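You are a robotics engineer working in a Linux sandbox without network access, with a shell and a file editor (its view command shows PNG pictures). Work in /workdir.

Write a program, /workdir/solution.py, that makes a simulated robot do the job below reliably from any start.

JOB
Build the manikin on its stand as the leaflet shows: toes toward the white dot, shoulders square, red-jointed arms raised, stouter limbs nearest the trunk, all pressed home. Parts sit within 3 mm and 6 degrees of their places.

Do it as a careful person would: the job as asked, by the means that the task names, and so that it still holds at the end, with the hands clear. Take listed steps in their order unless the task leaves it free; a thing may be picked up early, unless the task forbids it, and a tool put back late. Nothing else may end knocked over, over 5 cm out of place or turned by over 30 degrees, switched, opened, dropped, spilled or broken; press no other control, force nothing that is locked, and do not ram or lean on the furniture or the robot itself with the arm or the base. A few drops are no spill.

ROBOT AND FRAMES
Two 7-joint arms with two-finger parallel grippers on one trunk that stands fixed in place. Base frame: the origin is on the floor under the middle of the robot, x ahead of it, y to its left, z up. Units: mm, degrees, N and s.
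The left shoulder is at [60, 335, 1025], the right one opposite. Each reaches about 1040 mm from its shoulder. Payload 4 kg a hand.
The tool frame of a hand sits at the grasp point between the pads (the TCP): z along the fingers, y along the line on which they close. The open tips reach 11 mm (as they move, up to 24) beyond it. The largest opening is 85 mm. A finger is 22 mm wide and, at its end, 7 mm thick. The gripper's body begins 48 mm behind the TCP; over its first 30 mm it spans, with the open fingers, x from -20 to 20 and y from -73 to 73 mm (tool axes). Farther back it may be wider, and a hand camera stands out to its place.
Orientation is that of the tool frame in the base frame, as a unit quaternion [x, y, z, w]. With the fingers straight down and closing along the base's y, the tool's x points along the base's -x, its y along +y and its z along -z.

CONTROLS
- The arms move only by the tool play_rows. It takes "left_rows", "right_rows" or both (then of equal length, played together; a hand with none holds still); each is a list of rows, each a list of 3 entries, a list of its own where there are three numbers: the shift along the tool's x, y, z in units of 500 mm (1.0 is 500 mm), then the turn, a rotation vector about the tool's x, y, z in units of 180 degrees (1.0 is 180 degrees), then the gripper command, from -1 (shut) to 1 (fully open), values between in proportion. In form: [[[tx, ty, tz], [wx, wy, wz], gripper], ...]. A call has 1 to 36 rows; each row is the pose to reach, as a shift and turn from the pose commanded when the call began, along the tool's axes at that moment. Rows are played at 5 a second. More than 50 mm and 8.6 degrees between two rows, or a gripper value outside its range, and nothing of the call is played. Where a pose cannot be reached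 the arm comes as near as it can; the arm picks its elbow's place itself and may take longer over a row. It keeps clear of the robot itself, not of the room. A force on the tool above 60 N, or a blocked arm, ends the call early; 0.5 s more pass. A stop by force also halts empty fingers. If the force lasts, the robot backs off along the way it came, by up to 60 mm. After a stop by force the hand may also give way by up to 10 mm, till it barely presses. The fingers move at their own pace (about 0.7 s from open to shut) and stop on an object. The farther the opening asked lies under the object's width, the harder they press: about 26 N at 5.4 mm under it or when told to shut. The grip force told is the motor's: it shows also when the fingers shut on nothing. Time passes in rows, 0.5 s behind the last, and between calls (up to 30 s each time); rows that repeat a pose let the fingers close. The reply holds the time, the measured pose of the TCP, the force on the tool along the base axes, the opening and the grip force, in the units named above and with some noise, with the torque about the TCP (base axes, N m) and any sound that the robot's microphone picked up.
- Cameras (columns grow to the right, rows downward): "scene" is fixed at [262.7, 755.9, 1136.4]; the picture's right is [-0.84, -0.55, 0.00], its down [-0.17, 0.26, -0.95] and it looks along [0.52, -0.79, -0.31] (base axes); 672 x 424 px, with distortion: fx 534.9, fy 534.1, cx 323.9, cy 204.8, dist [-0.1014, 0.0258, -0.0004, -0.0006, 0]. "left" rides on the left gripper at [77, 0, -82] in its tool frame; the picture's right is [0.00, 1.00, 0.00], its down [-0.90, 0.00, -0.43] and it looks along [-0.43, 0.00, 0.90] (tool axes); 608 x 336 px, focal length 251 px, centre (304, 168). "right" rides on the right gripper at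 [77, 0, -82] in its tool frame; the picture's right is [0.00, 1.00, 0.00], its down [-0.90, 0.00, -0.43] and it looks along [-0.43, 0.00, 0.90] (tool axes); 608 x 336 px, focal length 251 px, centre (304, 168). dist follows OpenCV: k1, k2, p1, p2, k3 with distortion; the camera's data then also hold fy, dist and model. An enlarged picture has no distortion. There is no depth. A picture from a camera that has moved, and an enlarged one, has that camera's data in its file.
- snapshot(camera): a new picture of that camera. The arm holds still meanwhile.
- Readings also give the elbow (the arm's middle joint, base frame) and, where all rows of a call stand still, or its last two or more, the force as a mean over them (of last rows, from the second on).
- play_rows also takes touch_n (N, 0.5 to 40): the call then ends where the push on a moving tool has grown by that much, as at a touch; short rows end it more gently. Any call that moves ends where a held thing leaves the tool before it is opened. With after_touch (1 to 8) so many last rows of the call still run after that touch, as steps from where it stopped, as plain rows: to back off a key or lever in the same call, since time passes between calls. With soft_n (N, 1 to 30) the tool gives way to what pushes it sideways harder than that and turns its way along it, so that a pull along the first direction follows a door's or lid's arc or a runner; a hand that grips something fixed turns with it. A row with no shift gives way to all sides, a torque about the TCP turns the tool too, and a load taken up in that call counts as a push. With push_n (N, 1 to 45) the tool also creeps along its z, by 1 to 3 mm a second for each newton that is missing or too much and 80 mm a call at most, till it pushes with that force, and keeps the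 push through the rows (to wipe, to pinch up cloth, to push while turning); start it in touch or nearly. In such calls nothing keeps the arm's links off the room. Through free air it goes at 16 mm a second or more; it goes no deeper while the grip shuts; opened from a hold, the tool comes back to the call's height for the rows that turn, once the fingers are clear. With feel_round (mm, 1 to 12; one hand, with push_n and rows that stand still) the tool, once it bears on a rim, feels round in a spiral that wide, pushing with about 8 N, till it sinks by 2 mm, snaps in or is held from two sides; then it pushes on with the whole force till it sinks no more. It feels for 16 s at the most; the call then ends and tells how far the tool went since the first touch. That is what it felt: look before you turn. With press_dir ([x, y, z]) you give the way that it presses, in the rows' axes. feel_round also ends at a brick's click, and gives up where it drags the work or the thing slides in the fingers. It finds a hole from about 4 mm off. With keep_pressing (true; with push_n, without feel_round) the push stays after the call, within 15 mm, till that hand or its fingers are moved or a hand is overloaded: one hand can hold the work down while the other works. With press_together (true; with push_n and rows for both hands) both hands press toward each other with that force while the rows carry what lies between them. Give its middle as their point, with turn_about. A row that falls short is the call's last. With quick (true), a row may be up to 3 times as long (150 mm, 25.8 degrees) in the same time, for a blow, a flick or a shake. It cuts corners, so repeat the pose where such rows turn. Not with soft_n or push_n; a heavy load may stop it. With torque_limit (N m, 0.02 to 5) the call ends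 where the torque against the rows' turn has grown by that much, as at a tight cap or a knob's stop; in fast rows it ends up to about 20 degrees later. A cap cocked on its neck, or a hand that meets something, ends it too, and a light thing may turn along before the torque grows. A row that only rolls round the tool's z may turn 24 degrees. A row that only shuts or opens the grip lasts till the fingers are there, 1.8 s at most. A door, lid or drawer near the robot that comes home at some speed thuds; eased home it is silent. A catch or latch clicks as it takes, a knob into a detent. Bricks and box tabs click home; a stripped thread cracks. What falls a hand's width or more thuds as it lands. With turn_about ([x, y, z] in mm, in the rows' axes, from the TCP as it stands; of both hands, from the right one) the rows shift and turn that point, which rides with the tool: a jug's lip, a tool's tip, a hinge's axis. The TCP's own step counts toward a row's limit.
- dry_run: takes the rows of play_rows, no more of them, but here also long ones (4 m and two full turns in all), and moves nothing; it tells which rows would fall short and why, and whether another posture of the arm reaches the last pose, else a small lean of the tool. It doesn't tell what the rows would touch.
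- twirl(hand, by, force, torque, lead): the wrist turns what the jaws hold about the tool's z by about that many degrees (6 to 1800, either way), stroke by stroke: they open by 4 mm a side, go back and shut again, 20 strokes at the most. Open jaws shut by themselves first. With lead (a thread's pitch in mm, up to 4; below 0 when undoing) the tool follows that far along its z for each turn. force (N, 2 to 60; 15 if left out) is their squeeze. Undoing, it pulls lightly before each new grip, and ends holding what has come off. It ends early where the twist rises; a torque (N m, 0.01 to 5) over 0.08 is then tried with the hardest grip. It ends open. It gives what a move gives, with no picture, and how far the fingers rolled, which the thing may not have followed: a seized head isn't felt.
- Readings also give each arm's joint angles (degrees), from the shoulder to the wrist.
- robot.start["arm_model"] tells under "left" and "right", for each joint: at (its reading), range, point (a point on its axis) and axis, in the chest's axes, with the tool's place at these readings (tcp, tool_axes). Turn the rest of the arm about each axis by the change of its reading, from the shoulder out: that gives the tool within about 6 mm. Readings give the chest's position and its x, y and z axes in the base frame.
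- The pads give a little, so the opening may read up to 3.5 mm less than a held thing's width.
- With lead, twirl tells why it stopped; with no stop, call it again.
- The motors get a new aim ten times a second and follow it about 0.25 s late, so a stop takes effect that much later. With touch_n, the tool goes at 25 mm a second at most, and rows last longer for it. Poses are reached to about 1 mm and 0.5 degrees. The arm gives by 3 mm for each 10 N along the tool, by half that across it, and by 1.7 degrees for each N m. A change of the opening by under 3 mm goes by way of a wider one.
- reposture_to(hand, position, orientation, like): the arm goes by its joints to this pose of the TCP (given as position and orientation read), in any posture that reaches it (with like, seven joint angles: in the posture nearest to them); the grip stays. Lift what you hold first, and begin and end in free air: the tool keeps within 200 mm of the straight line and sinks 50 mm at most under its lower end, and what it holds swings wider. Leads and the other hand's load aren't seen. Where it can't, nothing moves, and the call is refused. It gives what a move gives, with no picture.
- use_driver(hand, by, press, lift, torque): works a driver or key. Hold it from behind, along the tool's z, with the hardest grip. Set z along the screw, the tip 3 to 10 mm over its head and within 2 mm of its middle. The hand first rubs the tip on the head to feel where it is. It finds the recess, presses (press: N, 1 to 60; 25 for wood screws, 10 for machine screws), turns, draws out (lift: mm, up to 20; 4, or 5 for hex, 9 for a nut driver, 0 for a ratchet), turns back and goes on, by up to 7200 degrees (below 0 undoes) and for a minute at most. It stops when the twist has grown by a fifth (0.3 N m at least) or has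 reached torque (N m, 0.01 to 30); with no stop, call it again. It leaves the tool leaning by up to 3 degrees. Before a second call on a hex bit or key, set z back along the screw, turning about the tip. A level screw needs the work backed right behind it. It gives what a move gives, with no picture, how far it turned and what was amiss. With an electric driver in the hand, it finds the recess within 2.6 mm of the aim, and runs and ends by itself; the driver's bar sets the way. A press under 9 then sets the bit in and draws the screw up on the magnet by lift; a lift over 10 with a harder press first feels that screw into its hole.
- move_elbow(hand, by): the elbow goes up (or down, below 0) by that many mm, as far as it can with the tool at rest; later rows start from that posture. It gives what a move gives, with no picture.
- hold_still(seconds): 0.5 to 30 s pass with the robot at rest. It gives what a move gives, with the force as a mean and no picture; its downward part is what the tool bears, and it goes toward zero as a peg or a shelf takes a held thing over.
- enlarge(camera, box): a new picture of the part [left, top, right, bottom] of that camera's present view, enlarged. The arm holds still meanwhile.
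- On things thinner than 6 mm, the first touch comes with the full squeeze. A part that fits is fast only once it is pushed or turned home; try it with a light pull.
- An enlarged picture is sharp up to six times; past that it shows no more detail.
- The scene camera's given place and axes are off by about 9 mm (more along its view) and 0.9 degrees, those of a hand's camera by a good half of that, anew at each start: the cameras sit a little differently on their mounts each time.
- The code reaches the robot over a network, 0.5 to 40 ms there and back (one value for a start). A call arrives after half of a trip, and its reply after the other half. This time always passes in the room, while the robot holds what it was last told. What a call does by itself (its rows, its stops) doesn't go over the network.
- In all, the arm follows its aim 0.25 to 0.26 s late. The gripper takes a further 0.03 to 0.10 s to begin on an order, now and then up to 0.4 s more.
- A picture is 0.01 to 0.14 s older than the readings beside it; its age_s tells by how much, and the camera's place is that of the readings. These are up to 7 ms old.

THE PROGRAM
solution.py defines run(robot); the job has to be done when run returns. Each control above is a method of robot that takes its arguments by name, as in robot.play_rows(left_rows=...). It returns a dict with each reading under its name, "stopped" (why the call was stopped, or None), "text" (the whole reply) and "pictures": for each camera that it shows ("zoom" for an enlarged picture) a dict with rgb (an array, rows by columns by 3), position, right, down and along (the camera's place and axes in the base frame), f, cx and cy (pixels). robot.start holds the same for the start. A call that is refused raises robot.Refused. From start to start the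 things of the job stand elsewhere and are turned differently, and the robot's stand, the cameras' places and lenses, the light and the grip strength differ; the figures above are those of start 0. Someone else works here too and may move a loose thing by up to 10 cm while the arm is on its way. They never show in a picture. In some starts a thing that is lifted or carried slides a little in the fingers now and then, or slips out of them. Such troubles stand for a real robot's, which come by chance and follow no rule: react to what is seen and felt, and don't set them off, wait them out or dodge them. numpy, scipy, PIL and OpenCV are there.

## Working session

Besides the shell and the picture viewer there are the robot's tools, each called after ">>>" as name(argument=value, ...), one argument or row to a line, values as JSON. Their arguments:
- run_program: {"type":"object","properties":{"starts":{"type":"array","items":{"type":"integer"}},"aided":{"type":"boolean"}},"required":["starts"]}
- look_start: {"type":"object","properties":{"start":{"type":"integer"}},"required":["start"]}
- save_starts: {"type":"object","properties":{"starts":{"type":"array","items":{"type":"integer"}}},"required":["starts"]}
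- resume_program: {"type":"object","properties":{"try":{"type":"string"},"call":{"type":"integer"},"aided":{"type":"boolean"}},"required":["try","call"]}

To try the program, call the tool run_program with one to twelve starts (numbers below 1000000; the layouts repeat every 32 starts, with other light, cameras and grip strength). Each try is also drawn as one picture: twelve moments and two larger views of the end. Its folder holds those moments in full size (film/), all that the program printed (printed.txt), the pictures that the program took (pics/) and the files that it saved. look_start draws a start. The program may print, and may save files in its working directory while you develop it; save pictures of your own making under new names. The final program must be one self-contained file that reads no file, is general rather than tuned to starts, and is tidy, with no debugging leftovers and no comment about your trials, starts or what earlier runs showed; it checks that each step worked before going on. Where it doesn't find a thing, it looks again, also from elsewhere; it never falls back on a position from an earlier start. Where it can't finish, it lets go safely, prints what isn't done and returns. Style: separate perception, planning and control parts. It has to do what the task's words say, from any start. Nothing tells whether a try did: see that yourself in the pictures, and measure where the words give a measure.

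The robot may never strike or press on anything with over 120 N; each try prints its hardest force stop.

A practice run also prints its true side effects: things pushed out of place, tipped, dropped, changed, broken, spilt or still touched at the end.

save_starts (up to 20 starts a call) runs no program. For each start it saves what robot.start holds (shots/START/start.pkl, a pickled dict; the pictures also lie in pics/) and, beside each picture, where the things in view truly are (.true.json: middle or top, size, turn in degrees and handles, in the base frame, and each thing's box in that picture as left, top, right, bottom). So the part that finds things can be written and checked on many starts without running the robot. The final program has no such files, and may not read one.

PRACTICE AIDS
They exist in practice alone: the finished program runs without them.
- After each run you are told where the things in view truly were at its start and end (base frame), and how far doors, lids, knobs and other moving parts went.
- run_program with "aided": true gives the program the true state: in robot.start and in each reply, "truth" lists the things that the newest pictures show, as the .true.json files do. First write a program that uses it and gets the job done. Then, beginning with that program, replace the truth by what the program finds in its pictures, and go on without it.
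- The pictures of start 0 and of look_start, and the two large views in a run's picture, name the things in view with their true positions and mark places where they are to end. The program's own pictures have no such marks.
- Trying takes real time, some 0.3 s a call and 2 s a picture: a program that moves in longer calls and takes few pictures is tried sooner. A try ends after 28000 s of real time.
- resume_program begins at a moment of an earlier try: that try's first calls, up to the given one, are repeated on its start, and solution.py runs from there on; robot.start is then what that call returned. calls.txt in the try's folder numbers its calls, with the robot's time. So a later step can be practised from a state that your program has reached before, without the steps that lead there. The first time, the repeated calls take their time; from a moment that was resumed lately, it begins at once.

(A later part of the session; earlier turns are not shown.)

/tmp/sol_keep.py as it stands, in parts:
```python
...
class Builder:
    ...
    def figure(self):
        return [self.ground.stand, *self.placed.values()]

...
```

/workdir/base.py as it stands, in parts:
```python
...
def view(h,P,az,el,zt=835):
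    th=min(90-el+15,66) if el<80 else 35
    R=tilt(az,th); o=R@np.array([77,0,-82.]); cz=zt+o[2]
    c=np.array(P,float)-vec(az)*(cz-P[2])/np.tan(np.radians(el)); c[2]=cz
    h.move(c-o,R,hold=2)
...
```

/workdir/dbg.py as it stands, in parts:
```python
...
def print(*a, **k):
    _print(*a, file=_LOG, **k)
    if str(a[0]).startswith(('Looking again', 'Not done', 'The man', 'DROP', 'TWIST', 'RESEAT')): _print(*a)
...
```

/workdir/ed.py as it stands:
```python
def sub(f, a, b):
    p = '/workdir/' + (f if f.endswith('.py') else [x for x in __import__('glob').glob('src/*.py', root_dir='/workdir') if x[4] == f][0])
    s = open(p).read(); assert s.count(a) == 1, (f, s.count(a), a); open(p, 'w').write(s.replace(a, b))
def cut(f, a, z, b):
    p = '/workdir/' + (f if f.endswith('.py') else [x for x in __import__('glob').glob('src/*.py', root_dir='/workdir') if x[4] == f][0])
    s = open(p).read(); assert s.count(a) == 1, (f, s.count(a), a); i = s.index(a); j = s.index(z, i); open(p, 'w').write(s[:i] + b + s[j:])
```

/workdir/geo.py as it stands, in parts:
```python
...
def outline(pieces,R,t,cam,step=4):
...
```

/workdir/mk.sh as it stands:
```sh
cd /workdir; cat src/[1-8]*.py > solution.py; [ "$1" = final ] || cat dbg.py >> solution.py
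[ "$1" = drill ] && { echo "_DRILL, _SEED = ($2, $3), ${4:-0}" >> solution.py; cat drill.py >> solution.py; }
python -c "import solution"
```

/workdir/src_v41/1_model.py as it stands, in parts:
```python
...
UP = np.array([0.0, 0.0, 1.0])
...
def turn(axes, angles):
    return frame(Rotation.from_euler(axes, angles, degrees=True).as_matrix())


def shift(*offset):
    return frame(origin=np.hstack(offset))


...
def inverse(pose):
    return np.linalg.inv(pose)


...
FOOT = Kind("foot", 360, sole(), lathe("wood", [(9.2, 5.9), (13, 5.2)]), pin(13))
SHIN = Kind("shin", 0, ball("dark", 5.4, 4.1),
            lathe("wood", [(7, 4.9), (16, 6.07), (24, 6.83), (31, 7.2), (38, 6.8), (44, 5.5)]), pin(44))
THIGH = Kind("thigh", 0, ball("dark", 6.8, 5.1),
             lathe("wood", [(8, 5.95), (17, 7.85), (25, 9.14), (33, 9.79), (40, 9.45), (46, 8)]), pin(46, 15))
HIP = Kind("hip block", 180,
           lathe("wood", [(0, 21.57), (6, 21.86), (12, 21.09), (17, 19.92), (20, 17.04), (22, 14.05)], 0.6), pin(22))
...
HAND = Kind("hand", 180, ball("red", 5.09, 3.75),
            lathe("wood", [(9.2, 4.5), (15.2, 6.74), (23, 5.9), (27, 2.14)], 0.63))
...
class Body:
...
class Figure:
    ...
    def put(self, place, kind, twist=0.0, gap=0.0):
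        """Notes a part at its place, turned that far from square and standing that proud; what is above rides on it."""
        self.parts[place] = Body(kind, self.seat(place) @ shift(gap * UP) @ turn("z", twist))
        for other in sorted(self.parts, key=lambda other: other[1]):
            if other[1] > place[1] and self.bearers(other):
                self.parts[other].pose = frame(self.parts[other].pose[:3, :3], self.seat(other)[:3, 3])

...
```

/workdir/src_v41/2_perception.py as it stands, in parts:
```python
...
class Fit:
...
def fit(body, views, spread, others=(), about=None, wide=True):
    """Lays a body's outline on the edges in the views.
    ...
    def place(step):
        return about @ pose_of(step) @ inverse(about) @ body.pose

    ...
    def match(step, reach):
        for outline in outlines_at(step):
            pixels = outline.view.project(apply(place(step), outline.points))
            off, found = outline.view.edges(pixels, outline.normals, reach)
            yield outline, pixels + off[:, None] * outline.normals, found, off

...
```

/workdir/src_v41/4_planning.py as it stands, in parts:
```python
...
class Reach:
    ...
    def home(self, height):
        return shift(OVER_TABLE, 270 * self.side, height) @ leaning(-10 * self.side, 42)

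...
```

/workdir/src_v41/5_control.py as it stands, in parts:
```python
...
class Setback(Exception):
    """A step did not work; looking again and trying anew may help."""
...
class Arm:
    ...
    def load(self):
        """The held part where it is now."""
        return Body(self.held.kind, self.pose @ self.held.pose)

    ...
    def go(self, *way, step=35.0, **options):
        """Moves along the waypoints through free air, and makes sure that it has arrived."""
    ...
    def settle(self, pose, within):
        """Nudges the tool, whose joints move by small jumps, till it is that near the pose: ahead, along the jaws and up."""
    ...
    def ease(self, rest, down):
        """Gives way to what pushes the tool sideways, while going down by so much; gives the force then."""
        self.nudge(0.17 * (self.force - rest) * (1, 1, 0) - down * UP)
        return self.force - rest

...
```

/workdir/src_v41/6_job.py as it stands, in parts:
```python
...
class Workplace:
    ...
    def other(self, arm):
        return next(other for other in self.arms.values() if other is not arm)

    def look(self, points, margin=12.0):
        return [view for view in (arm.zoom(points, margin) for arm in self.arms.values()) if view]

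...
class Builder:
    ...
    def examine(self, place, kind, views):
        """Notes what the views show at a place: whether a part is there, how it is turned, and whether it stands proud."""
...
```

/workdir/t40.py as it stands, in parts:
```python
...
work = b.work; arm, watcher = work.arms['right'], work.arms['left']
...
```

```bash
cd /workdir; cat src/4_planning.py
```

```text
# ======================================================================== planning

SIDES = {"left": 1, "right": -1}
WRIST_LENGTH, LONGEST_REACH = 309.5, 724.0
OPEN_TO_PICK, OPEN_TO_RELEASE = 11.0, 3.5
APPROACH, WITHDRAWAL, HALT, STAND_OFF = 110.0, 60.0, 85.0, 27.0
OVER_TABLE = TABLE_EDGE + 80  # held parts are kept beyond this x
GRAZE = 0.8  # the fingertips may come that much nearer to the ground than to other things


def box_distance(points, boxes):
    outside = np.maximum(boxes[:, 0] - points[..., None, :], points[..., None, :] - boxes[:, 1])
    return np.linalg.norm(np.maximum(outside, 0), axis=-1) + np.minimum(outside.max(-1), 0)


def clearance(pose, boxes, bodies, ground, enough=6.0):
    """The smallest gap between boxes at that pose and the bodies or the ground, counted up to enough."""
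    shares = np.array(list(itertools.product((0, 0.5, 1), repeat=3)))[:, None]
    points = apply(pose, (boxes[:, 0] + shares * (boxes[:, 1] - boxes[:, 0])).reshape(-1, 3))
    gap = min(enough, (points[:, 2] - ground.level(points, 3)).min())
    if gap < 0:
        return gap
    bodies, to_boxes = [*bodies, *ground.pegs], inverse(pose)
    rough = box_distance(apply(to_boxes, [body.centre for body in bodies]), boxes)
    for body, distances in zip(bodies, rough):
        near = distances - body.kind.radius < gap
        if near.any():
            gap = min(gap, box_distance(apply(to_boxes @ body.pose, body.kind.skin), boxes[near]).min())
    return gap


class Reach:
    """What tool poses suit an arm.  Poses that have just failed are shunned."""

    def __init__(self, side, shoulder):
        self.side, self.shoulder, self.shunned = side, shoulder, []

    def stretch(self, tool):
        return np.linalg.norm(tool[..., :3, 3] - WRIST_LENGTH * tool[..., :3, 2] - self.shoulder, axis=-1)

    def strain(self, tool):
        """A cost that grows as the arm stretches or twists, infinite out of reach."""
        stretch = np.maximum(self.stretch(tool), self.stretch(tool @ shift(0, 0, -WITHDRAWAL)))
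        outward = unit((tool[..., :3, 3] - self.shoulder) * (1, 1, 0))
        twist = abs(wrapped(bearing(tool[..., :3, 1]) + 90 - bearing(outward)))
        cost = (np.maximum(stretch - 670, 0) / 40) ** 2 + (twist / 70) ** 2 + 10 * abs(tool[..., 2, 1])
        cost += np.maximum(-self.side * tool[..., 1, 3] - 80, 0) / 100
        for pose in self.shunned:
            cost += 3 * (np.linalg.norm(((tool - pose) * (1, 1, 1, 0.01)), axis=(-2, -1)) < 0.4)
        possible = (stretch < LONGEST_REACH) & (stretch > 380) & (tool[..., 2, 2] < 0.3)
        return np.where(possible & ((tool[..., :3, 2] * outward).sum(-1) > -0.35), cost, np.inf)

    def drawn_in(self, tool):
        """The pose, shifted toward the shoulder as far as it takes to be in reach."""
        wrist = tool[:3, 3] - WRIST_LENGTH * tool[:3, 2] - self.shoulder
        return shift(-max(self.stretch(tool) - LONGEST_REACH + 15, 0) * unit(wrist)) @ tool

    def home(self, height):
        return shift(OVER_TABLE, 270 * self.side, height) @ leaning(-10 * self.side, 42)

    def staging(self, tool, table, laden):
        """A pose high over the arm's own side, turned like this one, at which it can change its posture."""
        poses = np.array([frame(tool[:3, :3], (x, 320 * self.side, table + 240)) for x in range(OVER_TABLE if laden else 480, 760, 20)])
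        return poses[np.argmin(abs(self.stretch(poses) - 560))]


@dataclass
class Grasp:
    """The tool's pose in the part's frame, the part's width there and its doubt, and how much worse it is than the best."""
    tool: np.ndarray
    width: float
    cost: float = 0.0
    doubt: float = 3.5


def pad_placings(tool, across_jaws, cost, skew=0.0, doubt=3.5):
    """Grasps that bring different points of the pads to the tool's origin; across_jaws is what lies between them."""
    width, middle = np.ptp(across_jaws), (across_jaws.min() + across_jaws.max()) / 2
    for across, depth in [(0, 11), (0, 7), (0, 4), (5, 6), (-5, 6), (7, 4), (-7, 4), (8, 3), (-8, 3), (9, 2), (-9, 2)]:
        margin = min(11 - abs(across), depth) - width / 3 * np.sin(np.radians(skew))
        near_edge = 0.4 * max(7 - margin, 0) + 3 * max(3 - margin, 0)
        yield Grasp(tool @ shift(-across, middle, depth - fingertip(width)), width, cost + near_edge, doubt)


@cache
def grasps(kind, usual):
    """Ways to hold a part with the jaws closing square to its axis, best first: the usual ones, or all."""
    spins = {0: [0], 180: [0, 10, -10, 20, -20, 90], 360: [0, 180] if usual else [0, 180, 90, -90]}[kind.period]
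    leans, rolls = ((35, 45), (0,)) if usual else ((25, 35, 45, 55, 65, 72, 80, 90, 100, 115, 135, 155), (0, 180))
    found = []
    for spin, lean, roll, (front, height) in itertools.product(spins, leans, rolls, GRIP_POINTS[kind]):
        tool = shift(0, front, height) @ leaning(90 + spin, lean) @ turn("z", roll)
        around, skew = apply(inverse(tool), kind.skin), abs(wrapped(spin, 90))
        may_roll = skew if kind is HAND else 0
        cost = (skew / 14) ** 2 + abs(lean - 42) / 15 + 0.1 * abs(front) + may_roll
        found += pad_placings(tool, around[np.hypot(around[:, 0], around[:, 2]) < 9, 1], cost, skew)
    return sorted(found, key=lambda grasp: grasp.cost)


def rough_grasps(part):
    """Ways to pick up a fallen part from any side, or from above with tilted jaws, best first.  It may swing round as they close."""
    found, tools = [], [leaning(*angles) for angles in itertools.product(range(-120, 121, 12), range(4, 69, 8))]
    tools += [leaning(heading, lean) @ turn("z", roll) for heading, lean, roll
              in itertools.product((-50, -25, 0, 25, 50), (10, 20, 30, 42), (-90, -70, -50, -30, 30, 50, 70, 90))]
    for orientation in tools:
        tool = inverse(part.pose) @ shift(part.centre) @ orientation
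        askew = 4 * np.sin(np.radians(2 * angle_between(tool[:3, 1], UP))) ** 2
        found += pad_placings(tool, apply(inverse(tool), part.kind.skin)[:, 1], askew, doubt=np.inf)
    return sorted(found, key=lambda grasp: grasp.cost)


def best_pose(reach, grasp, poses, gap_at, limit):
    """Of the part's poses the one that costs the least strain and tightness, if that's under the limit: cost and pose."""
    tools = poses @ grasp.tool
    strains, best = reach.strain(tools), (limit, None)
    for index in np.argsort(strains):
        if strains[index] >= best[0]:
            break
        gap = gap_at(tools[index])
        if gap >= 0.5 and strains[index] + 2.5 / gap - 2.5 / 6 < best[0]:
            best = strains[index] + 2.5 / gap - 2.5 / 6, poses[index]
    return best


def plan_taking(reach, grasp, poses, bodies, ground, limit=np.inf):
    ground = replace(ground, table=ground.table - GRAZE)

    def gap_at(tool):
        gap = clearance(tool, gripper_boxes(grasp.width), bodies, ground)
        return gap if gap < 0.5 else min(gap, clearance(tool, swept(gripper_boxes(grasp.width + OPEN_TO_PICK), APPROACH), bodies, ground))

    return best_pose(reach, grasp, poses, gap_at, limit)


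def plan_leaving(reach, grasp, poses, bodies, ground, limit=np.inf):
    shut, opened = gripper_boxes(grasp.width), gripper_boxes(grasp.width + OPEN_TO_RELEASE)

    def gap_at(tool):
        gap = clearance(tool, swept(opened, WITHDRAWAL), bodies, ground)
        if gap < 0.5 or min(clearance(shift(rise * UP) @ tool, shut, bodies, ground) for rise in (0, 6)) < 0.7:
            return 0.0
        return min(gap, *[clearance(shift(rise * UP) @ tool, opened, bodies, ground) for rise in (5, 11)])

    return best_pose(reach, grasp, poses, gap_at, limit)


@dataclass
class Move:
    """One part's way: the hand, the grasp, and the part's pose as it is taken and as it is left."""
    hand: str
    part: Body
    grasp: Grasp
    taken: np.ndarray
    left: np.ndarray
    cost: float


def best_move(reaches, part, choices, here, there, others, ground, limit=30.0):
    """The best move with one of these grasps from one of the poses here to one there, if it costs under the limit."""
    best = None
    for grasp, (hand, reach) in itertools.product(choices, reaches.items()):
        least = grasp.cost + reach.strain(there @ grasp.tool).min()
        if least >= limit:
            continue
        cost, taken = plan_taking(reach, grasp, here, others, ground, limit - least)
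        if taken is not None:
            more, left = plan_leaving(reach, grasp, there, others, ground, limit - grasp.cost - cost)
            if left is not None:
                limit = grasp.cost + cost + more
                best = Move(hand, part, grasp, taken, left, limit)
    return best


def plan_move(reaches, part, goals, bodies, ground):
    """The best way for either hand to bring a part to one of the goal poses, or None."""
    others = [body for body in bodies if body is not part]
    here, there = part.pose @ alike(part.kind), np.concatenate([goal @ alike(part.kind) for goal in goals])
    usual = best_move(reaches, part, grasps(part.kind, True), here, there, others, ground)
    if usual and usual.cost < 8:
        return usual
    return best_move(reaches, part, grasps(part.kind, False), here, there, others, ground, usual.cost if usual else 30) or usual


def plan_step(reaches, parts, seats, bodies, ground):
    """The next move of a leaflet's step, chosen so that the step's other part can follow: the move and its seat's index."""
    options = []
    for part, seat in itertools.product(parts, range(len(seats))):
        move = plan_move(reaches, part, [seats[seat]], bodies, ground)
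        if move is None:
            continue
        rest = [body for body in bodies if body is not part] + [Body(part.kind, move.left)]
        later = [plan_move(reaches, other, [seats[1 - seat]], rest, ground) for other in parts if other is not part and len(seats) > 1]
        options.append((move.cost + sum(then.cost if then else 30 for then in later), move, seat))
    return min(options, key=lambda option: option[0], default=(0, None, None))[1:]


def plan_turn(reaches, part, angle, bodies, ground):
    """The best way to grip a part where it stands and turn it by that angle about its axis, or None."""
    others, poses = [body for body in bodies if body is not part], part.pose @ alike(part.kind)
    ends = [(pose[None], pose[None] @ turn("z", angle)) for pose in poses] if part.kind.period else [(poses, poses)]
    moves = [best_move(reaches, part, grasps(part.kind, False), here, there, others, ground) for here, there in ends]
    return min(filter(None, moves), key=lambda move: move.cost, default=None)


def free_spot(side, bodies, ground):
    """A spot just over roomy, level ground in easy reach on that side."""
    spots = np.array([(x, y * side, 0.0) for x in range(620, 730, 10) for y in range(100, 440, 10)])
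    spots[:, 2] = ground.level(spots) + GRAZE
    room = np.min([np.linalg.norm((spots - body.centre)[:, :2], axis=1) - body.kind.radius for body in [*bodies, *ground.pegs]], 0)
    level = ground.level(spots, 35) == ground.level(spots, -35)
    return spots[np.argmax(np.minimum(room, 60) - 100 * ~level - 0.08 * np.linalg.norm(spots[:, :2] - (660, 220 * side), axis=1))]


def ways_to_set_down(kind):
    """Orientations in which a part can be let go, each with the one that it then rests in.  A foot drops on its sole."""
    tilts = [turn("x", 40), turn("x", -40), turn("y", 28), turn("y", -28)] if kind is FOOT else []
    ways = [(rest, rest) for rest in kind.rests] + [(tilt, np.eye(4)) for tilt in tilts]
    return [(turn("z", heading) @ held, turn("z", heading) @ rest) for held, rest in ways for heading in (-90, 0, 180, 90)]


def plan_relay(reaches, part, seats, bodies, ground):
    """A move that sets a part down anew: so that it can go on to one of the seats, or at least nearer.  None if there is none."""
    others, options = [body for body in bodies if body is not part], []
    for side, (held, rest) in itertools.product(SIDES.values(), ways_to_set_down(part.kind)):
        spot = free_spot(side, others, ground)
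        move = plan_move(reaches, part, [part.kind.set_down(held, spot)], bodies, ground)
        if move:
            onward = plan_move(reaches, Body(part.kind, part.kind.set_down(rest, spot)), seats, others, ground)
            options.append((move.cost + (onward.cost if onward else 40 + 10 * rest[0, 2]), move))
    return min(options, key=lambda option: option[0], default=(0, None))[1]


def plan_rescue(reaches, part, bodies, ground):
    """A move that brings a part that is hard to get at into the open, lying as it does.  None if there is none."""
    others = [body for body in bodies if body is not part]
    spots = [free_spot(side, others, ground) for side in SIDES.values()]
    there = [part.kind.set_down(turn("z", heading) @ frame(part.pose[:3, :3]), spot) for spot in spots for heading in range(0, 360, 20)]
    return best_move(reaches, part, rough_grasps(part), part.pose[None], np.array(there), others, ground)


def between(start, end, step=35.0, twist=7.5):
    """Poses along the straight way from start to end, without start."""
    change = step_of(inverse(start) @ end)
    count = int(np.ceil(max(np.linalg.norm(change[:3]) / step, np.linalg.norm(change[3:]) / twist, 1)))
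    return list(start @ pose_of(np.arange(1, count + 1)[:, None] / count * change))


def at_height(pose, height):
    return shift(max(height - pose[2, 3], 0) * UP) @ pose


def room_about(tool, opening, held, bodies, ground):
    """The clearance of a hand and of the body that it holds (in the tool frame), counted up to 14."""
    gap = clearance(tool, gripper_boxes(opening), bodies, ground, 14)
    if held is not None:
        bounds = np.array([[held.kind.points.min(0), held.kind.points.max(0)]])
        gap = min(gap, clearance(tool @ held.pose, bounds, bodies, ground, 14))
    return gap


def halt_before(reach, start, above, opening, held, bodies, ground):
    """Where a hand that comes from start waits, well clear of the figure, before it goes on to the pose above the pin."""
    from_side = (start - above)[1, 3] * reach.side > 30
    away = unit(np.array([-0.2, reach.side, 0])) if from_side else np.array([-1.0, 0, 0])
    poses = [reach.drawn_in(shift(HALT * away + rise * UP) @ above) for rise in (10, 35, 70, 120)]
    return next((pose for pose in poses if room_about(pose, opening, held, bodies, ground) > 12), poses[-1])


def stand_off(above, opening, held, bodies, ground):
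    """A pose from which the hand's camera sees the held part and its pin, with a clear way on to the pose above the pin."""
    def room(pose):
        return min(room_about(tool, opening, held, bodies, ground) for tool in between(above, pose, 6))

    back = -STAND_OFF * unit(above[:3, 2] * (1, 1, 0))
    poses = [shift(apply(turn("z", swing), back) + rise * UP) @ above for rise in (0, 25, 70) for swing in (0, 45, -45, 85, -85)]
    enough = min(room(above), 2) - 0.3
    return next((pose for pose in poses if room(pose) >= enough), above)


def route(reach, start, end, opening, bodies, ground, held=None, low=False):
    """Waypoints from start to end that keep the hand, and the body it holds, clear.

    A low route rises only at its end, so that a part that slips does not bounce far."""
    def gap_at(tool):
        return room_about(tool, opening, held, bodies, ground)

    def shortfall(way):
        poses = [pose for a, b in zip([start] + way, way) for pose in between(a, b, 10, 5)]
        return max(min(14, *[gap - 1 + 0.2 * np.linalg.norm(pose[:3, 3] - last[:3, 3]) for last, gap in ends]) - gap_at(pose)
                   for pose in poses)

    ends = [(start, gap_at(start)), (end, gap_at(end))]
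    top = max(start[2, 3], end[2, 3])
    heights = [height for height in start[2, 3] + np.array([0, 15, 30, 45, 60]) if low and height < end[2, 3] - 25]
    ways = [[at_height(start, height), shift((height - end[2, 3]) * UP) @ end, end] for height in heights] + [[end]]
    for rise in (0, 25, 55, 100):
        over = [at_height(start, top + rise), at_height(end, top + rise)]
        ways += [[over[0], end], [over[1], end], over + [end]]
    for rise in (0, 60, 130):
        ways.append([at_height(start, top + rise), reach.home(max(top + rise, ground.table + 150)), at_height(end, top + rise), end])
    tried = []
    for way in ways:
        tried.append(shortfall(way))
        if tried[-1] <= 0:
            return way
    return ways[int(np.argmin(tried))]


def looking_at(point, heading, lean, distance, above=0.0, aside=0.0, roll=0.0):
    """The tool pose from which the camera sees the point that far above and aside of its picture's middle."""
    tool = leaning(heading, lean) @ turn("z", roll)
    ray = unit(np.array([np.tan(np.radians(aside)), -np.tan(np.radians(above)), 1]))
    return shift(point - apply(tool @ CAMERA_MOUNT, ray * distance)) @ tool


def hands_apart(one, other):
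    """The gap between two hands at these tool poses, each taken from its fingers to behind its wrist."""
    spine = np.array([[0, 0, z] for z in range(0, -400, -30)] + [[70, 0, -85]])
    return np.linalg.norm(apply(one, spine)[:, None] - apply(other, spine), axis=2).min() - 120


def studying_poses(reach, spot, other_hand, bodies, ground):
    """Clear poses from which a hand sees a spot on the table from different sides."""
    def suits(pose):
        return (310 < reach.stretch(pose) < LONGEST_REACH - 10 and hands_apart(pose, other_hand) > 30
                and clearance(pose, gripper_boxes(20), bodies, ground, 20) >= 20)

    heading = np.clip(bearing(spot - reach.shoulder), -30, 30)
    for leans, above, aside in (((50, 40, 30, 20), 0, 35), ((56, 46, 36, 26), 20, 15), ((25, 35, 45), 3, 0),
                                ((56, 46, 36, 26), 20, -15), ((50, 40, 30, 20), 0, -35)):
        poses = (looking_at(spot, heading, lean, 290, above, aside) for lean in leans)
        yield from itertools.islice(filter(suits, poses), 1)


def watching_pose(reach, point, table, busy=()):
    """A pose from which a hand sees the point from its own side, clear of the other hand's busy poses."""
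    poses = []
    for distance, direction in ((250, 70), (260, 85), (290, 95), (340, 95), (420, 85)):
        tool = leaning(-reach.side * (direction - 45), 50)
        eye = point - apply(turn("z", -reach.side * direction), [distance, 0, 0])
        eye[2] = max(point[2] + 0.66 * distance, table + 215)
        poses.append(reach.drawn_in(shift(eye - apply(tool, CAMERA_MOUNT[:3, 3])) @ tool))
        if all(hands_apart(poses[-1], pose) > 50 for pose in busy):
            break
    return poses[-1]


class Joints:
    """An arm's joints, to name the posture that it should take."""

    def __init__(self, model, chest, side):
        self.side, self.at, self.limits = side, np.array(model["at"]), np.transpose(model["range"])
        self.points, self.axes = apply(chest, model["point"]), unit(np.array(model["axis"]) @ chest[:3, :3].T)
        self.tool = chest @ frame(np.transpose(model["tool_axes"]), model["tcp"])

    def forward(self, angles):
        """The tool's pose and the joints' places."""
        pose, places = np.eye(4), []
        for point, axis, change in zip(self.points, self.axes, angles - self.at):
            places.append(apply(pose, point))
            pose = pose @ shift(point) @ pose_of(np.r_[0, 0, 0, axis * change]) @ shift(-point)
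        return pose @ self.tool, places

    def postures(self, goal, swivel=40):
        """Sets of joint angles for a tool pose, best first, with the elbow swung outward from straight up."""
        def misses(angles):
            tool, (_, shoulder, _, elbow, _, wrist, _) = self.forward(angles)
            outward = unit(np.cross(UP, wrist - shoulder))
            upward = np.cross(unit(wrist - shoulder), outward)
            swung = np.degrees(np.arctan2((elbow - shoulder) @ outward * self.side, (elbow - shoulder) @ upward))
            return np.r_[step_of(inverse(goal) @ tool) * (1, 1, 1, 3, 3, 3), 0.1 * (swung - swivel)]

        wrists = [(90, 40, -70), (20, 40, 90), (90, 40, 140), (-60, -40, 70), (-60, -40, -70), (90, -40, 0)]
        tries = [least_squares(misses, [-20, 55, -55, 95, *wrist], bounds=self.limits, max_nfev=40) for wrist in wrists]
        found = []
        for result in sorted(tries, key=lambda result: round(result.cost, 1)):
            if not found or result.cost < 20 and all(abs(result.x - angles).max() > 60 for angles in found):
                found.append(result.x)
        return found
```

```bash
cd /workdir; ls runs/042_start7113 runs/051_start7113 runs/050_start7113| head -60; sed -n 180,235p runs/042_start7113/calls.txt | cut -c1-260; for n in 047 048 049 050 051; do echo == $n; cut -c1-220 runs/${n}_start7113/printed.txt | head -24; done
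```

```text
runs/042_start7113:
calls.txt
film
film.png
pics
printed.txt
solution.py

runs/050_start7113:
calls.txt
film
film.png
fit001.jpg
fit001.pkl
fit002.jpg
fit002.pkl
fit003.jpg
fit003.pkl
fit004.jpg
fit004.pkl
log.txt
pics
printed.txt
solution.py

runs/051_start7113:
calls.txt
film
film.png
fit001.jpg
fit001.pkl
fit002.jpg
fit002.pkl
fit003.jpg
fit003.pkl
fit004.jpg
fit004.pkl
log.txt
pics
printed.txt
solution.py
180 222.6 s play_rows
181 223.9 s play_rows
182 225.2 s play_rows
183 226.9 s play_rows
184 228.1 s play_rows
185 229.2 s play_rows
186 230.3 s play_rows
187 232.2 s play_rows
188 232.2 s enlarge
189 232.3 s enlarge
190 233.2 s dry_run
191 235.3 s play_rows
192 235.3 s dry_run
193 236.8 s play_rows
194 236.8 s enlarge
195 237.3 s dry_run
196 238.6 s play_rows
197 238.6 s enlarge
198 241.9 s play_rows
199 243.2 s play_rows
200 244.7 s play_rows
201 244.8 s dry_run
202 246.9 s play_rows
203 246.9 s enlarge
204 247.4 s dry_run
205 248.7 s play_rows
206 249.8 s play_rows
207 249.9 s enlarge
208 249.9 s enlarge
209 252.8 s play_rows
210 254.4 s play_rows
211 255.5 s play_rows
212 256.6 s play_rows
213 259.0 s play_rows
214 260.1 s play_rows
215 261.2 s play_rows
216 263.1 s play_rows
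217 263.1 s enlarge
218 263.2 s enlarge
219 265.2 s dry_run
220 267.1 s play_rows
221 267.2 s dry_run
222 269.1 s play_rows
223 269.1 s enlarge
224 269.6 s dry_run
225 270.9 s play_rows
226 270.9 s enlarge
227 273.9 s play_rows
228 275.1 s play_rows
229 276.2 s play_rows
230 277.3 s play_rows
231 278.4 s play_rows
232 279.9 s play_rows
233 281.5 s play_rows
234 281.6 s dry_run
235 284.6 s play_rows
== 047
['time_s: 217.2', 'left_position: [768.1, 21.4, 818.5]', 'left_orientation: [0.906, -0.177, 0.378, 0.071]', 'left_contact_force: [-0.8, 1.2, 2.6]', 'left_mean force: [0.23, 0.14, 5.76]', 'left_ft_torque: [0.02, 0.19, -0.
{'name': 'manikin stand', 'centre': [764.0, 11.0, 753.0], 'size': [110.0, 110.0, 26.0], 'yaw': -122.0, 'tilt': 0, 'foot_top_z': [740.0, 766.0]}
{'name': 'manikin foot', 'centre': [770.0, 22.0, 769.0], 'size': [13.0, 30.0, 21.0], 'yaw': -122.0, 'tilt': 0, 'foot_top_z': [758.0, 779.0]}
{'name': 'manikin shin', 'centre': [775.0, 18.0, 801.0], 'size': [14.0, 14.0, 52.0], 'yaw': -104.0, 'tilt': 0, 'foot_top_z': [775.0, 827.0]}
{'name': 'manikin foot', 'centre': [756.0, 1.0, 769.0], 'size': [13.0, 30.0, 21.0], 'yaw': -122.0, 'tilt': 0, 'foot_top_z': [758.0, 779.0]}
== 048
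['time_s: 219.8', 'left_position: [766.4, 21.1, 820.0]', 'left_orientation: [0.906, -0.181, 0.377, 0.072]', 'left_contact_force: [0.4, 1.3, 0.2]', 'left_mean force: [0.18, -0.02, 0.1]', 'left_ft_torque: [0.0, -0.01, -0.0
{'name': 'manikin stand', 'centre': [765.0, 12.0, 753.0], 'size': [110.0, 110.0, 26.0], 'yaw': -122.0, 'tilt': 0, 'foot_top_z': [740.0, 766.0]}
{'name': 'manikin foot', 'centre': [770.0, 22.0, 769.0], 'size': [13.0, 30.0, 21.0], 'yaw': -113.0, 'tilt': 0, 'foot_top_z': [758.0, 779.0]}
{'name': 'manikin shin', 'centre': [775.0, 18.0, 805.0], 'size': [14.0, 14.0, 52.0], 'yaw': -105.0, 'tilt': 0, 'foot_top_z': [779.0, 831.0]}
{'name': 'manikin foot', 'centre': [757.0, 2.0, 769.0], 'size': [13.0, 30.0, 21.0], 'yaw': -122.0, 'tilt': 0, 'foot_top_z': [758.0, 779.0]}
== 049
['time_s: 218.5', 'left_position: [768.8, 22.2, 819.2]', 'left_orientation: [0.906, -0.177, 0.378, 0.071]', 'left_contact_force: [0.0, 1.5, 1.1]', 'left_mean force: [0.63, -0.04, 1.35]', 'left_ft_torque: [0.01, 0.0, -0.0
{'name': 'manikin stand', 'centre': [765.0, 12.0, 753.0], 'size': [110.0, 110.0, 26.0], 'yaw': -122.0, 'tilt': 0, 'foot_top_z': [740.0, 766.0]}
{'name': 'manikin foot', 'centre': [770.0, 22.0, 769.0], 'size': [13.0, 30.0, 21.0], 'yaw': -113.0, 'tilt': 0, 'foot_top_z': [758.0, 779.0]}
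{'name': 'manikin shin', 'centre': [776.0, 19.0, 803.0], 'size': [14.0, 14.0, 52.0], 'yaw': -104.0, 'tilt': 0, 'foot_top_z': [777.0, 829.0]}
{'name': 'manikin foot', 'centre': [757.0, 2.0, 769.0], 'size': [13.0, 30.0, 21.0], 'yaw': -122.0, 'tilt': 0, 'foot_top_z': [758.0, 779.0]}
== 050
[('stand', [765.0, 12.0, 753.0], -122.0), ('foot', [770.0, 22.0, 769.0], -113.0), ('shin', [776.0, 19.0, 797.0], -105.0), ('foot', [757.0, 2.0, 769.0], -122.0)]
twist 9.322557759066797
('right', np.float64(3.7109955957412497), array([[-0.7,  0. , -0.7,  8.9],
       [ 0. ,  1. ,  0. , -7.3],
       [ 0.7,  0. , -0.7, 26.4],
       [ 0. ,  0. ,  0. ,  1. ]]))
[('stand', [765.0, 12.0, 753.0], -122.0), ('foot', [770.0, 22.0, 769.0], -113.0), ('shin', [776.0, 19.0, 797.0], -104.0), ('foot', [757.0, 2.0, 769.0], -122.0)]
twist 9.80692047147943 [ 0.38  0.03 -0.09]
-3.2689734904931433 [ 0.65 -0.23  0.66] [0.01 0.   0.18] 0
-6.537946980986287 [-0.08 -0.78  1.49] [ 0.01 -0.02  0.14] 0
-9.80692047147943 [ 0.76 -0.1   2.78] [ 0.   -0.03  0.24] 0
[('stand', [764.0, 14.0, 753.0], -130.0), ('foot', [770.0, 23.0, 769.0], -122.0), ('shin', [776.0, 19.0, 797.0], -113.0), ('foot', [755.0, 5.0, 769.0], -129.0)]
[('stand', [764.0, 14.0, 753.0], -130.0), ('foot', [770.0, 23.0, 769.0], -121.0), ('shin', [776.0, 19.0, 797.0], -112.0), ('foot', [755.0, 5.0, 769.0], -129.0)]
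== 051
[('stand', [765.0, 12.0, 753.0], -122.0), ('foot', [770.0, 22.0, 769.0], -113.0), ('shin', [776.0, 19.0, 797.0], -105.0), ('foot', [757.0, 2.0, 769.0], -122.0)]
twist 9.298294682946988
('right', np.float64(3.7100676128644414), array([[-0.7,  0. , -0.7,  8.9],
       [ 0. ,  1. ,  0. , -7.3],
       [ 0.7,  0. , -0.7, 26.4],
       [ 0. ,  0. ,  0. ,  1. ]]))
[('stand', [765.0, 12.0, 753.0], -122.0), ('foot', [770.0, 22.0, 769.0], -113.0), ('shin', [776.0, 19.0, 797.0], -104.0), ('foot', [757.0, 2.0, 769.0], -122.0)]
twist 9.756546557752984 [ 0.5  -0.03 -0.1 ]
1 [ 0.98 -0.64  0.11] 0 chest axes: [[1.0, 0.0, 0.0], [0.0, 1.0, 0.0], [0. [0. 0. 0.]
2 [ 0.76 -0.03 -3.21] 0 chest axes: [[1.0, 0.0, -0.0001], [0.0, 1.0, 0.0], [-0.4  0.1  0. ]
3 [-0.83 -0.6   0.22] -1 heard: pop [0.4 0.6 5.7]
4 [-1.08  0.77 -0.09] -1 chest axes: [[1.0, 0.0, 0.0], [0.0, 1.0, 0.0], [0. [0.4 0.  3.1]
5 [-1.71  1.03 -0.98] -1 chest axes: [[1.0, 0.0, 0.0], [0.0, 1.0, 0.0], [0. [ 0.3 -0.6  4.9]
[('stand', [764.0, 12.0, 753.0], -122.0), ('foot', [770.0, 22.0, 773.0], -113.0), ('shin', [776.0, 19.0, 802.0], -104.0), ('foot', [757.0, 2.0, 769.0], -121.0)]
-3.252182185917661 [-0.58  0.58  0.46] [0. 0. 0.] -1
-6.504364371835322 [-0.1  -0.62 -0.4 ] [ 0.   -0.02  0.03] -1
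-9.756546557752984 [-0.48 -0.61 -0.05] [-0.01  0.02  0.02] -1
[('stand', [764.0, 12.0, 753.0], -122.0), ('foot', [770.0, 24.0, 771.0], -123.0), ('shin', [776.0, 20.0, 800.0], -114.0), ('foot', [757.0, 2.0, 769.0], -121.0), (' white vase', [930.0, -10.0, 397.0], -90.0)]
True 0
[('stand', [764.0, 12.0, 753.0], -122.0), ('foot', [770.0, 24.0, 769.0], -123.0), ('shin', [776.0, 20.0, 797.0], -114.0), ('foot', [757.0, 2.0, 769.0], -121.0)]
```

```bash
cd /workdir; ls runs | tr '\n' ' '; ls runs/*/log.txt | wc -l; df -h /workdir | tail -1; du -sh runs
```

```text
030_start0 030_start1 030_start12 030_start13 030_start14 030_start15 030_start16 030_start17 030_start18 030_start19 031_start19 032_start10 032_start11 032_start2 032_start3 032_start4 032_start5 032_start6 032_start7 032_start8 032_start9 033_start10 033_start11 033_start12 033_start13 033_start2 033_start4 033_start5 033_start6 033_start7 033_start8 034_start32 034_start33 034_start36 034_start37 034_start44 034_start45 034_start46 034_start47 034_start48 034_start49 034_start50 034_start51 035_start10 035_start11 035_start12 035_start13 035_start15 035_start17 035_start4 035_start46 035_start5 035_start6 035_start7 038_start46 038_start50 038_start64 038_start65 038_start66 038_start67 038_start72 038_start73 038_start74 038_start75 038_start80 038_start83 040_start104 040_start105 040_start110 040_start112 040_start114 040_start115 040_start96 040_start97 040_start98 040_start99 041_start20 041_start21 041_start22 041_start23 041_start24 041_start25 041_start26 041_start27 041_start28 041_start29 041_start30 041_start31 042_start10457 042_start11890 042_start13014 042_start24539 042_start3201 042_start37725 042_start4708 042_start48863 042_start5926 042_start7113 042_start8587 042_start9230 043_start48863 043_start7113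 044_start7113 045_start7113 046_start7113 047_start7113 048_start7113 049_start7113 050_start7113 051_start7113 052_start48863 053_start48863 054_start48863 49
/dev/vda        252G  3.6G   78G   5% /
2.1G	runs
```

```bash
cd /workdir; cat > e42.py <<'EOF'
from ed import sub, cut
sub('2', '''    @property
    def merit(self):
        """The support, marked down where only a scrap of the outline is in view."""
        return self.support * min(self.length / 40, 1)

    @property
    def good(self):
        return self.support > 0.62
''', '''    @property
    def merit(self):
        """The support, marked down where only a scrap of the outline is in view."""
        return self.support * min(self.length / 40, 1)

    @property
    def good(self):
        return self.support > 0.62

    def beats(self, other):
        """Whether it fits clearly better, and not merely by hiding more of its outline."""
        return self.merit > other.merit + 0.06 and self.support * self.length > 1.05 * other.support * other.length
''')
cut('6', '''        near, wide = [1, 0.5, 1, 3, 1, spin]''', '''        if not found.good:
            raise Setback(f"the {load.kind.name} is not seen in the fingers")''', '''        near, wide, far = [1, 0.5, 1, 3, 1, spin], [2.5, 0.7, 2.5, 4, 5, 2 * spin], [5, 1, 5, 4, 10, 3 * spin]

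        def bettered(found, tries):
            for pose, spread in tries:
                if found.support <= 0.87:
                    rival = fit(Body(load.kind, pose), views, spread, others, about)
                    found = rival if rival.beats(found) else found
            return found

        found = bettered(fit(load, views, near, others, about), [(load.pose, wide), (load.pose, far)])
        if found.merit < 0.72:
            found = bettered(found, [(about @ turn("y", swing) @ inverse(about) @ load.pose, wide) for swing in (20, -20, 40, -40)])
        if load.kind is HAND:
            found = bettered(found, [(load.pose @ turn("z", roll), wide) for roll in (-35, 35, -70, 70)])
''')
sub('6', 'load, jaws, found = arm.load, arm.pose[:3, 1], None', 'load, jaws = arm.load, arm.pose[:3, 1]')
EOF
cat > t41.py <<'EOF'
import re, glob
# see_held choices under the old and the new rule, from the logs
n = 0
for f in sorted(glob.glob('runs/*/log.txt')):
    groups, cur = [], []
    for line in open(f):
        m = re.match(r'  fit(\d+) see_held (.*?) \[(.*?)\] ([\d.]+) \[(.*?)\] at', line)
        if m:
            hits = [tuple(map(int, x)) for x in re.findall(r'\((\d+), (\d+)\)', m[5])]
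            L = sum(a for a, b in hits); s = float(m[4])
            cur.append((int(m[1]), m[2], m[3], s, L, s * min(L / 40, 1), s * L))
        elif cur: groups.append(cur); cur = []
    for g in groups:
        n += 1
        old = g[0]
        for x in g[1:]:
            if x[5] > old[5] + .06: old = x
        new = g[0]; swing = None
        for i, x in enumerate(g[1:], 1):
            if i == 3: swing = new[5] < .72
            if 3 <= i < 7 and not swing: continue
            if x[5] > new[5] + .06 and x[6] > 1.05 * new[6]: new = x
        if new is not old:
            print(f, g[0][1]); 
            for x in g: print('    ', 'OLD' if x is old else 'NEW' if x is new else '   ', x[0], x[2], x[3], x[4], round(x[6]))
print(n)
EOF
python t41.py
```

```text
runs/035_start10/log.txt hand
     NEW 210  0.91  0.29 -0.51  3.86 -0.14  1.58 0.78 69 54
         211  0.9   0.2  -0.51  4.4  -0.34  4.03 0.83 70 58
         212  1.16  0.42 -0.49  3.36  0.95  6.33 0.78 69 54
         213   0.56   1.6    0.27   3.15  -1.24 -11.48 0.71 83 59
         214  0.45  0.01 -1.89 -4.77 -1.9  -1.39 0.82 77 63
     OLD 215  1.43  0.92 -0.47  0.75  2.29 -2.86 0.88 67 59
runs/035_start46/log.txt foot
     NEW 7  0.37 -0.28  0.    0.76 -0.03 -0.86 0.87 60 52
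         8  0.42 -0.12 -0.11  1.58  3.32  2.27 0.91 54 49
     OLD 9  0.42 -0.14 -0.08  1.17  3.15  1.98 0.93 54 50
runs/040_start115/log.txt hand
     NEW 369  0.5   0.44 -0.28 -1.86  0.09  3.98 0.81 117 95
         370  0.48  0.45 -0.26 -1.98  0.13  4.68 0.81 118 96
         371  0.46  0.48 -0.25 -2.05  0.22  4.82 0.82 118 97
     OLD 372   0.23   0.47  -0.23  -0.71 -17.26   5.64 0.9 120 108
runs/040_start97/log.txt waist ball
     NEW 100 -0.18  0.49 -1.38 -6.44 -0.51  0.   0.84 164 138
         101 -0.11  0.51 -1.33 -6.37 -1.32  0.   0.85 163 139
         102 -0.15  0.5  -1.36 -6.36 -1.29  0.   0.84 164 138
         103  -0.33   0.44  -1.47  -7.02 -19.42   0.   0.82 162 133
     OLD 104 -0.14  0.48 -1.26 -6.03 16.69 -0.   0.91 162 147
667
```

```bash
cd /workdir; python e42.py && cat > e43.py <<'EOF'
from ed import sub, cut
sub('6', '''        if found.good:
            if gap > 2.5 or not known:
                self.unpressed.add(place)
            figure.put(place, kind, figure.twist(found.body), max(gap, 0) * (place in self.unpressed))
''', '''        if found.good:
            twist = figure.twist(found.body)
            if gap > 2.5 or not known or abs(twist) > 4 and kind is FOOT and not figure.has(HIP):
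                self.unpressed.add(place)
            figure.put(place, kind, twist, max(gap, 0) * (place in self.unpressed))
''')
sub('6', '''        """Notes what the views show at a place: whether a part is there, how it is turned, and whether it stands proud."""
''', '''        """Notes what the views show at a place: whether a part is there, how it is turned, and whether it stands proud.

        A turned foot can be seated anew for as long as the hip block doesn't join the legs."""
''')
sub('6', '''    def inspect(self):''', '''    def check_foot(self, place):
        """Makes sure that a foot has stayed square and home under the leg that is being built on it."""
        parts = self.work.figure.parts
        self.examine(place, FOOT, self.work.look(parts[place].points))
        if place in self.unpressed or place not in parts:
            raise Setback("a foot is not as it was under its leg")

    def inspect(self):''')
sub('6', '''            raise Setback(f"the {kind.name} is not seen at its place")
''', '''            raise Setback(f"the {kind.name} is not seen at its place")
        if kind in (SHIN, THIGH):
            self.check_foot((place[0], 0))
''')
sub('6', '''        """Grips a part that sits loose on its pin, and turns it square, raised off its catch, or presses it home."""''',
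'''        """Grips a part that sits loose or turned on its pin, and turns it square, raised off its catch, or presses it home."""''')
sub('6', '''                turns = [turn("z", angle) for angle in np.linspace(0, -twist, int(abs(twist) / 3) + 2)]
                arm.go(*[shift(2.5 * UP) @ part.pose @ turned @ grasp.tool for turned in turns])
''', '''                raised = shift(2.5 * UP) @ part.pose
                arm.pull_to(raised @ grasp.tool)
                arm.go(*[raised @ turn("z", angle) @ grasp.tool for angle in np.linspace(0, -twist, int(abs(twist) / 3) + 2)[1:]])
''')
sub('5', '''    def reposture(self, pose, like):''', '''    def pull_to(self, pose):
        """Raises the held part a little on its pin, with a pull that grows till its catch lets go."""
        self.go(pose)
        self.settle(pose, (3, 3, 1.7))
        self.snaps = 0

    def reposture(self, pose, like):''')
sub('5', '''            self.home = arm.snaps > 0 or''', '''            if push > 5 and not self.on_pin:  # it may be just slipping off its rim into place
                push = arm.ease(self.rest, 0)[2]
            self.home = arm.snaps > 0 or''')
sub('1', '''    def twist(self, part):''', '''    def has(self, kind):
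        return any(part.kind is kind for part in self.parts.values())

    def twist(self, part):''')
EOF
python e43.py && sh mk.sh && OMP_NUM_THREADS=1 python t40.py; echo /workdir/runs/043_start7113/state0184.pkl > resume.txt; ls runs/043_start7113/state*; grep -n "STATE\|PLAN" runs/043_start7113/log.txt | head -12; cat runs/050_start7113/log.txt | head
```

```text
  fit1 see_bearers chest [ 0.39 -0.11  0.01  0.    0.   -0.  ] 0.97 [(132, 96)] at [778.27 -58.12 896.51] tilt 0.0
  fit2 register chest [-1.05  0.37  0.9   0.    0.   -0.  ] 0.93 [(207, 93)] at [777.22 -57.75 897.4 ] tilt 0.0
  fit3 see_held head [-0.31  0.09  0.18 -1.1   0.44 -0.  ] 0.78 [(64, 84), (62, 70)] at [754.48 -66.23 948.35] tilt 0.9
  fit4 bettered head [-0.3   0.1   0.18 -1.02  0.71 -0.  ] 0.78 [(64, 85), (62, 69)] at [754.59 -66.23 948.36] tilt 1.0
  fit5 bettered head [-0.3   0.1   0.17 -0.9   0.71 -0.  ] 0.76 [(64, 84), (62, 67)] at [754.61 -66.28 948.35] tilt 0.9

runs/043_start7113/state0085.pkl
runs/043_start7113/state0121.pkl
runs/043_start7113/state0153.pkl
runs/043_start7113/state0184.pkl
runs/043_start7113/state0212.pkl
runs/043_start7113/state0241.pkl
runs/043_start7113/state0270.pkl
runs/043_start7113/state0303.pkl
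runs/043_start7113/state0332.pkl
runs/043_start7113/state0370.pkl
runs/043_start7113/state0410.pkl
runs/043_start7113/state0441.pkl
runs/043_start7113/state0476.pkl
runs/043_start7113/state0509.pkl
runs/043_start7113/state0539.pkl
runs/043_start7113/state0569.pkl
runs/043_start7113/state0588.pkl
runs/043_start7113/state0617.pkl
29:STATE 85 0
30:PLAN foot left at [678. 237. 755.] az -3 -33 lean 45 45 w 14.1 cost 1.9 2.4
46:STATE 121 1
47:PLAN foot right at [ 649. -211.  755.] az 12 -33 lean 45 45 w 14.4 cost 2.4 4.1
65:STATE 153 2
66:PLAN shin left at [763. 193. 770.] az -10 -23 lean 45 45 w 14.4 cost 0.2 0.2
80:STATE 184 3
81:PLAN shin right at [ 737. -203.  770.] az 10 47 lean 45 45 w 14.4 cost 0.2 0.3
96:STATE 212 4
97:PLAN thigh left at [771. 373. 771.] az 0 -23 lean 45 45 w 19.6 cost 0.2 0.2
111:STATE 241 5
112:PLAN thigh right at [ 774. -379.  771.] az 0 57 lean 45 45 w 19.6 cost 0.2 0.4
  fit1 examine foot [ 0.02  1.14  1.63 -0.14  0.35  1.33] 0.94 [(117, 96), (136, 91)] at [762.81  -0.95 758.85] tilt 0.4
  DEV foot (12.5, 0) 1.1 False
  fit2 examine foot [-0.79  0.01  1.41 -0.04 -0.04 10.53] 0.83 [(97, 88), (116, 77)] at [776.14  19.99 758.66] tilt 0.1
  DEV foot (-12.5, 0) 9.3 False
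  fit3 see_part foot [ 0.28  2.    0.    0.   -0.    0.8 ] 1.00 [(113, 100)] at [776.59  20.89 757.25] tilt 0.0
  fit4 see_part foot [ 0.17 -0.23  0.01  0.   -0.   -0.31] 1.00 [(139, 100)] at [776.75  20.63 757.25] tilt 0.0
  fingers right 0 29.5 34.6 [ 0.38  0.03 -0.09] [  3.  69. -25.  60. 150. -32. -97.] 246.7
  fingers right 33.0 32.9 0.0 [-0.06  0.01  0.66] [   4.   66.  -24.   68.  145.  -19. -100.] 251.5
```

>>> resume_program(
  try="042_start7113",
  call=189,
)

```text
start 7113: the program ran to its end; ended at 926 s after 632 calls; force stops 0; side effects: none; picture: runs/055_start7113/film.png
truly, at the start (base frame, mm): manikin stand middle [764.0, 11.0, 753.0], turned -122.0 degrees; manikin hip block middle [767.0, 282.0, 764.0], turned -93.0 degrees; manikin foot middle [678.0, 236.0, 759.0], turned -93.0 degrees; manikin shin middle [763.0, 192.0, 775.0], turned -93.0 degrees; manikin thigh middle [771.0, 372.0, 779.0], turned -93.0 degrees; manikin foot middle [649.0, -212.0, 759.0], turned -78.0 degrees; manikin shin middle [736.0, -204.0, 775.0], turned -78.0 degrees; manikin thigh middle [774.0, -380.0, 779.0], turned -78.0 degrees; manikin waist ball middle [690.0, 336.0, 760.0], turned -93.0 degrees; manikin chest middle [755.0, -292.0, 772.0], turned -78.0 degrees; manikin head middle [687.0, -358.0, 767.0], turned -78.0 degrees; manikin upper arm middle [683.0, 186.0, 771.0], turned -93.0 degrees; manikin forearm middle [692.0, 386.0, 768.0], turned -93.0 degrees; manikin hand middle [688.0, 286.0, 762.0], turned -93.0 degrees; manikin upper arm middle [677.0, -309.0, 771.0], turned -78.0 degrees; manikin forearm middle [697.0, -406.0, 768.0], turned -78.0 degrees
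truly, at the end (base frame, mm): manikin stand middle [764.0, 12.0, 753.0], turned -122.0 degrees; manikin hip block middle [769.0, 9.0, 876.0], turned -122.0 degrees; manikin foot middle [770.0, 24.0, 769.0], turned -124.0 degrees; manikin shin middle [776.0, 20.0, 797.0], turned -115.0 degrees; manikin thigh middle [776.0, 20.0, 846.0], turned -116.0 degrees; manikin foot middle [756.0, 2.0, 769.0], turned -122.0 degrees; manikin shin middle [762.0, -2.0, 797.0], turned -41.0 degrees; manikin thigh middle [762.0, -1.0, 846.0], turned -21.0 degrees; manikin waist ball middle [769.0, 9.0, 894.0], turned -115.0 degrees; manikin chest middle [769.0, 9.0, 921.0], turned -123.0 degrees; manikin head middle [769.0, 9.0, 954.0], turned -50.0 degrees; manikin upper arm middle [783.0, 31.0, 954.0], turned -155.0 degrees; manikin forearm middle [754.0, -13.0, 988.0], turned -126.0 degrees; manikin hand middle [783.0, 31.0, 1013.0], turned -124.0 degrees; manikin forearm middle [783.0, 31.0, 988.0], turned -51.0 degrees; manikin hand middle [754.0, -13.0, 1013.0], turned -123.0 degrees
Looking again: the stand may have turned with the foot.
The manikin is built.
```

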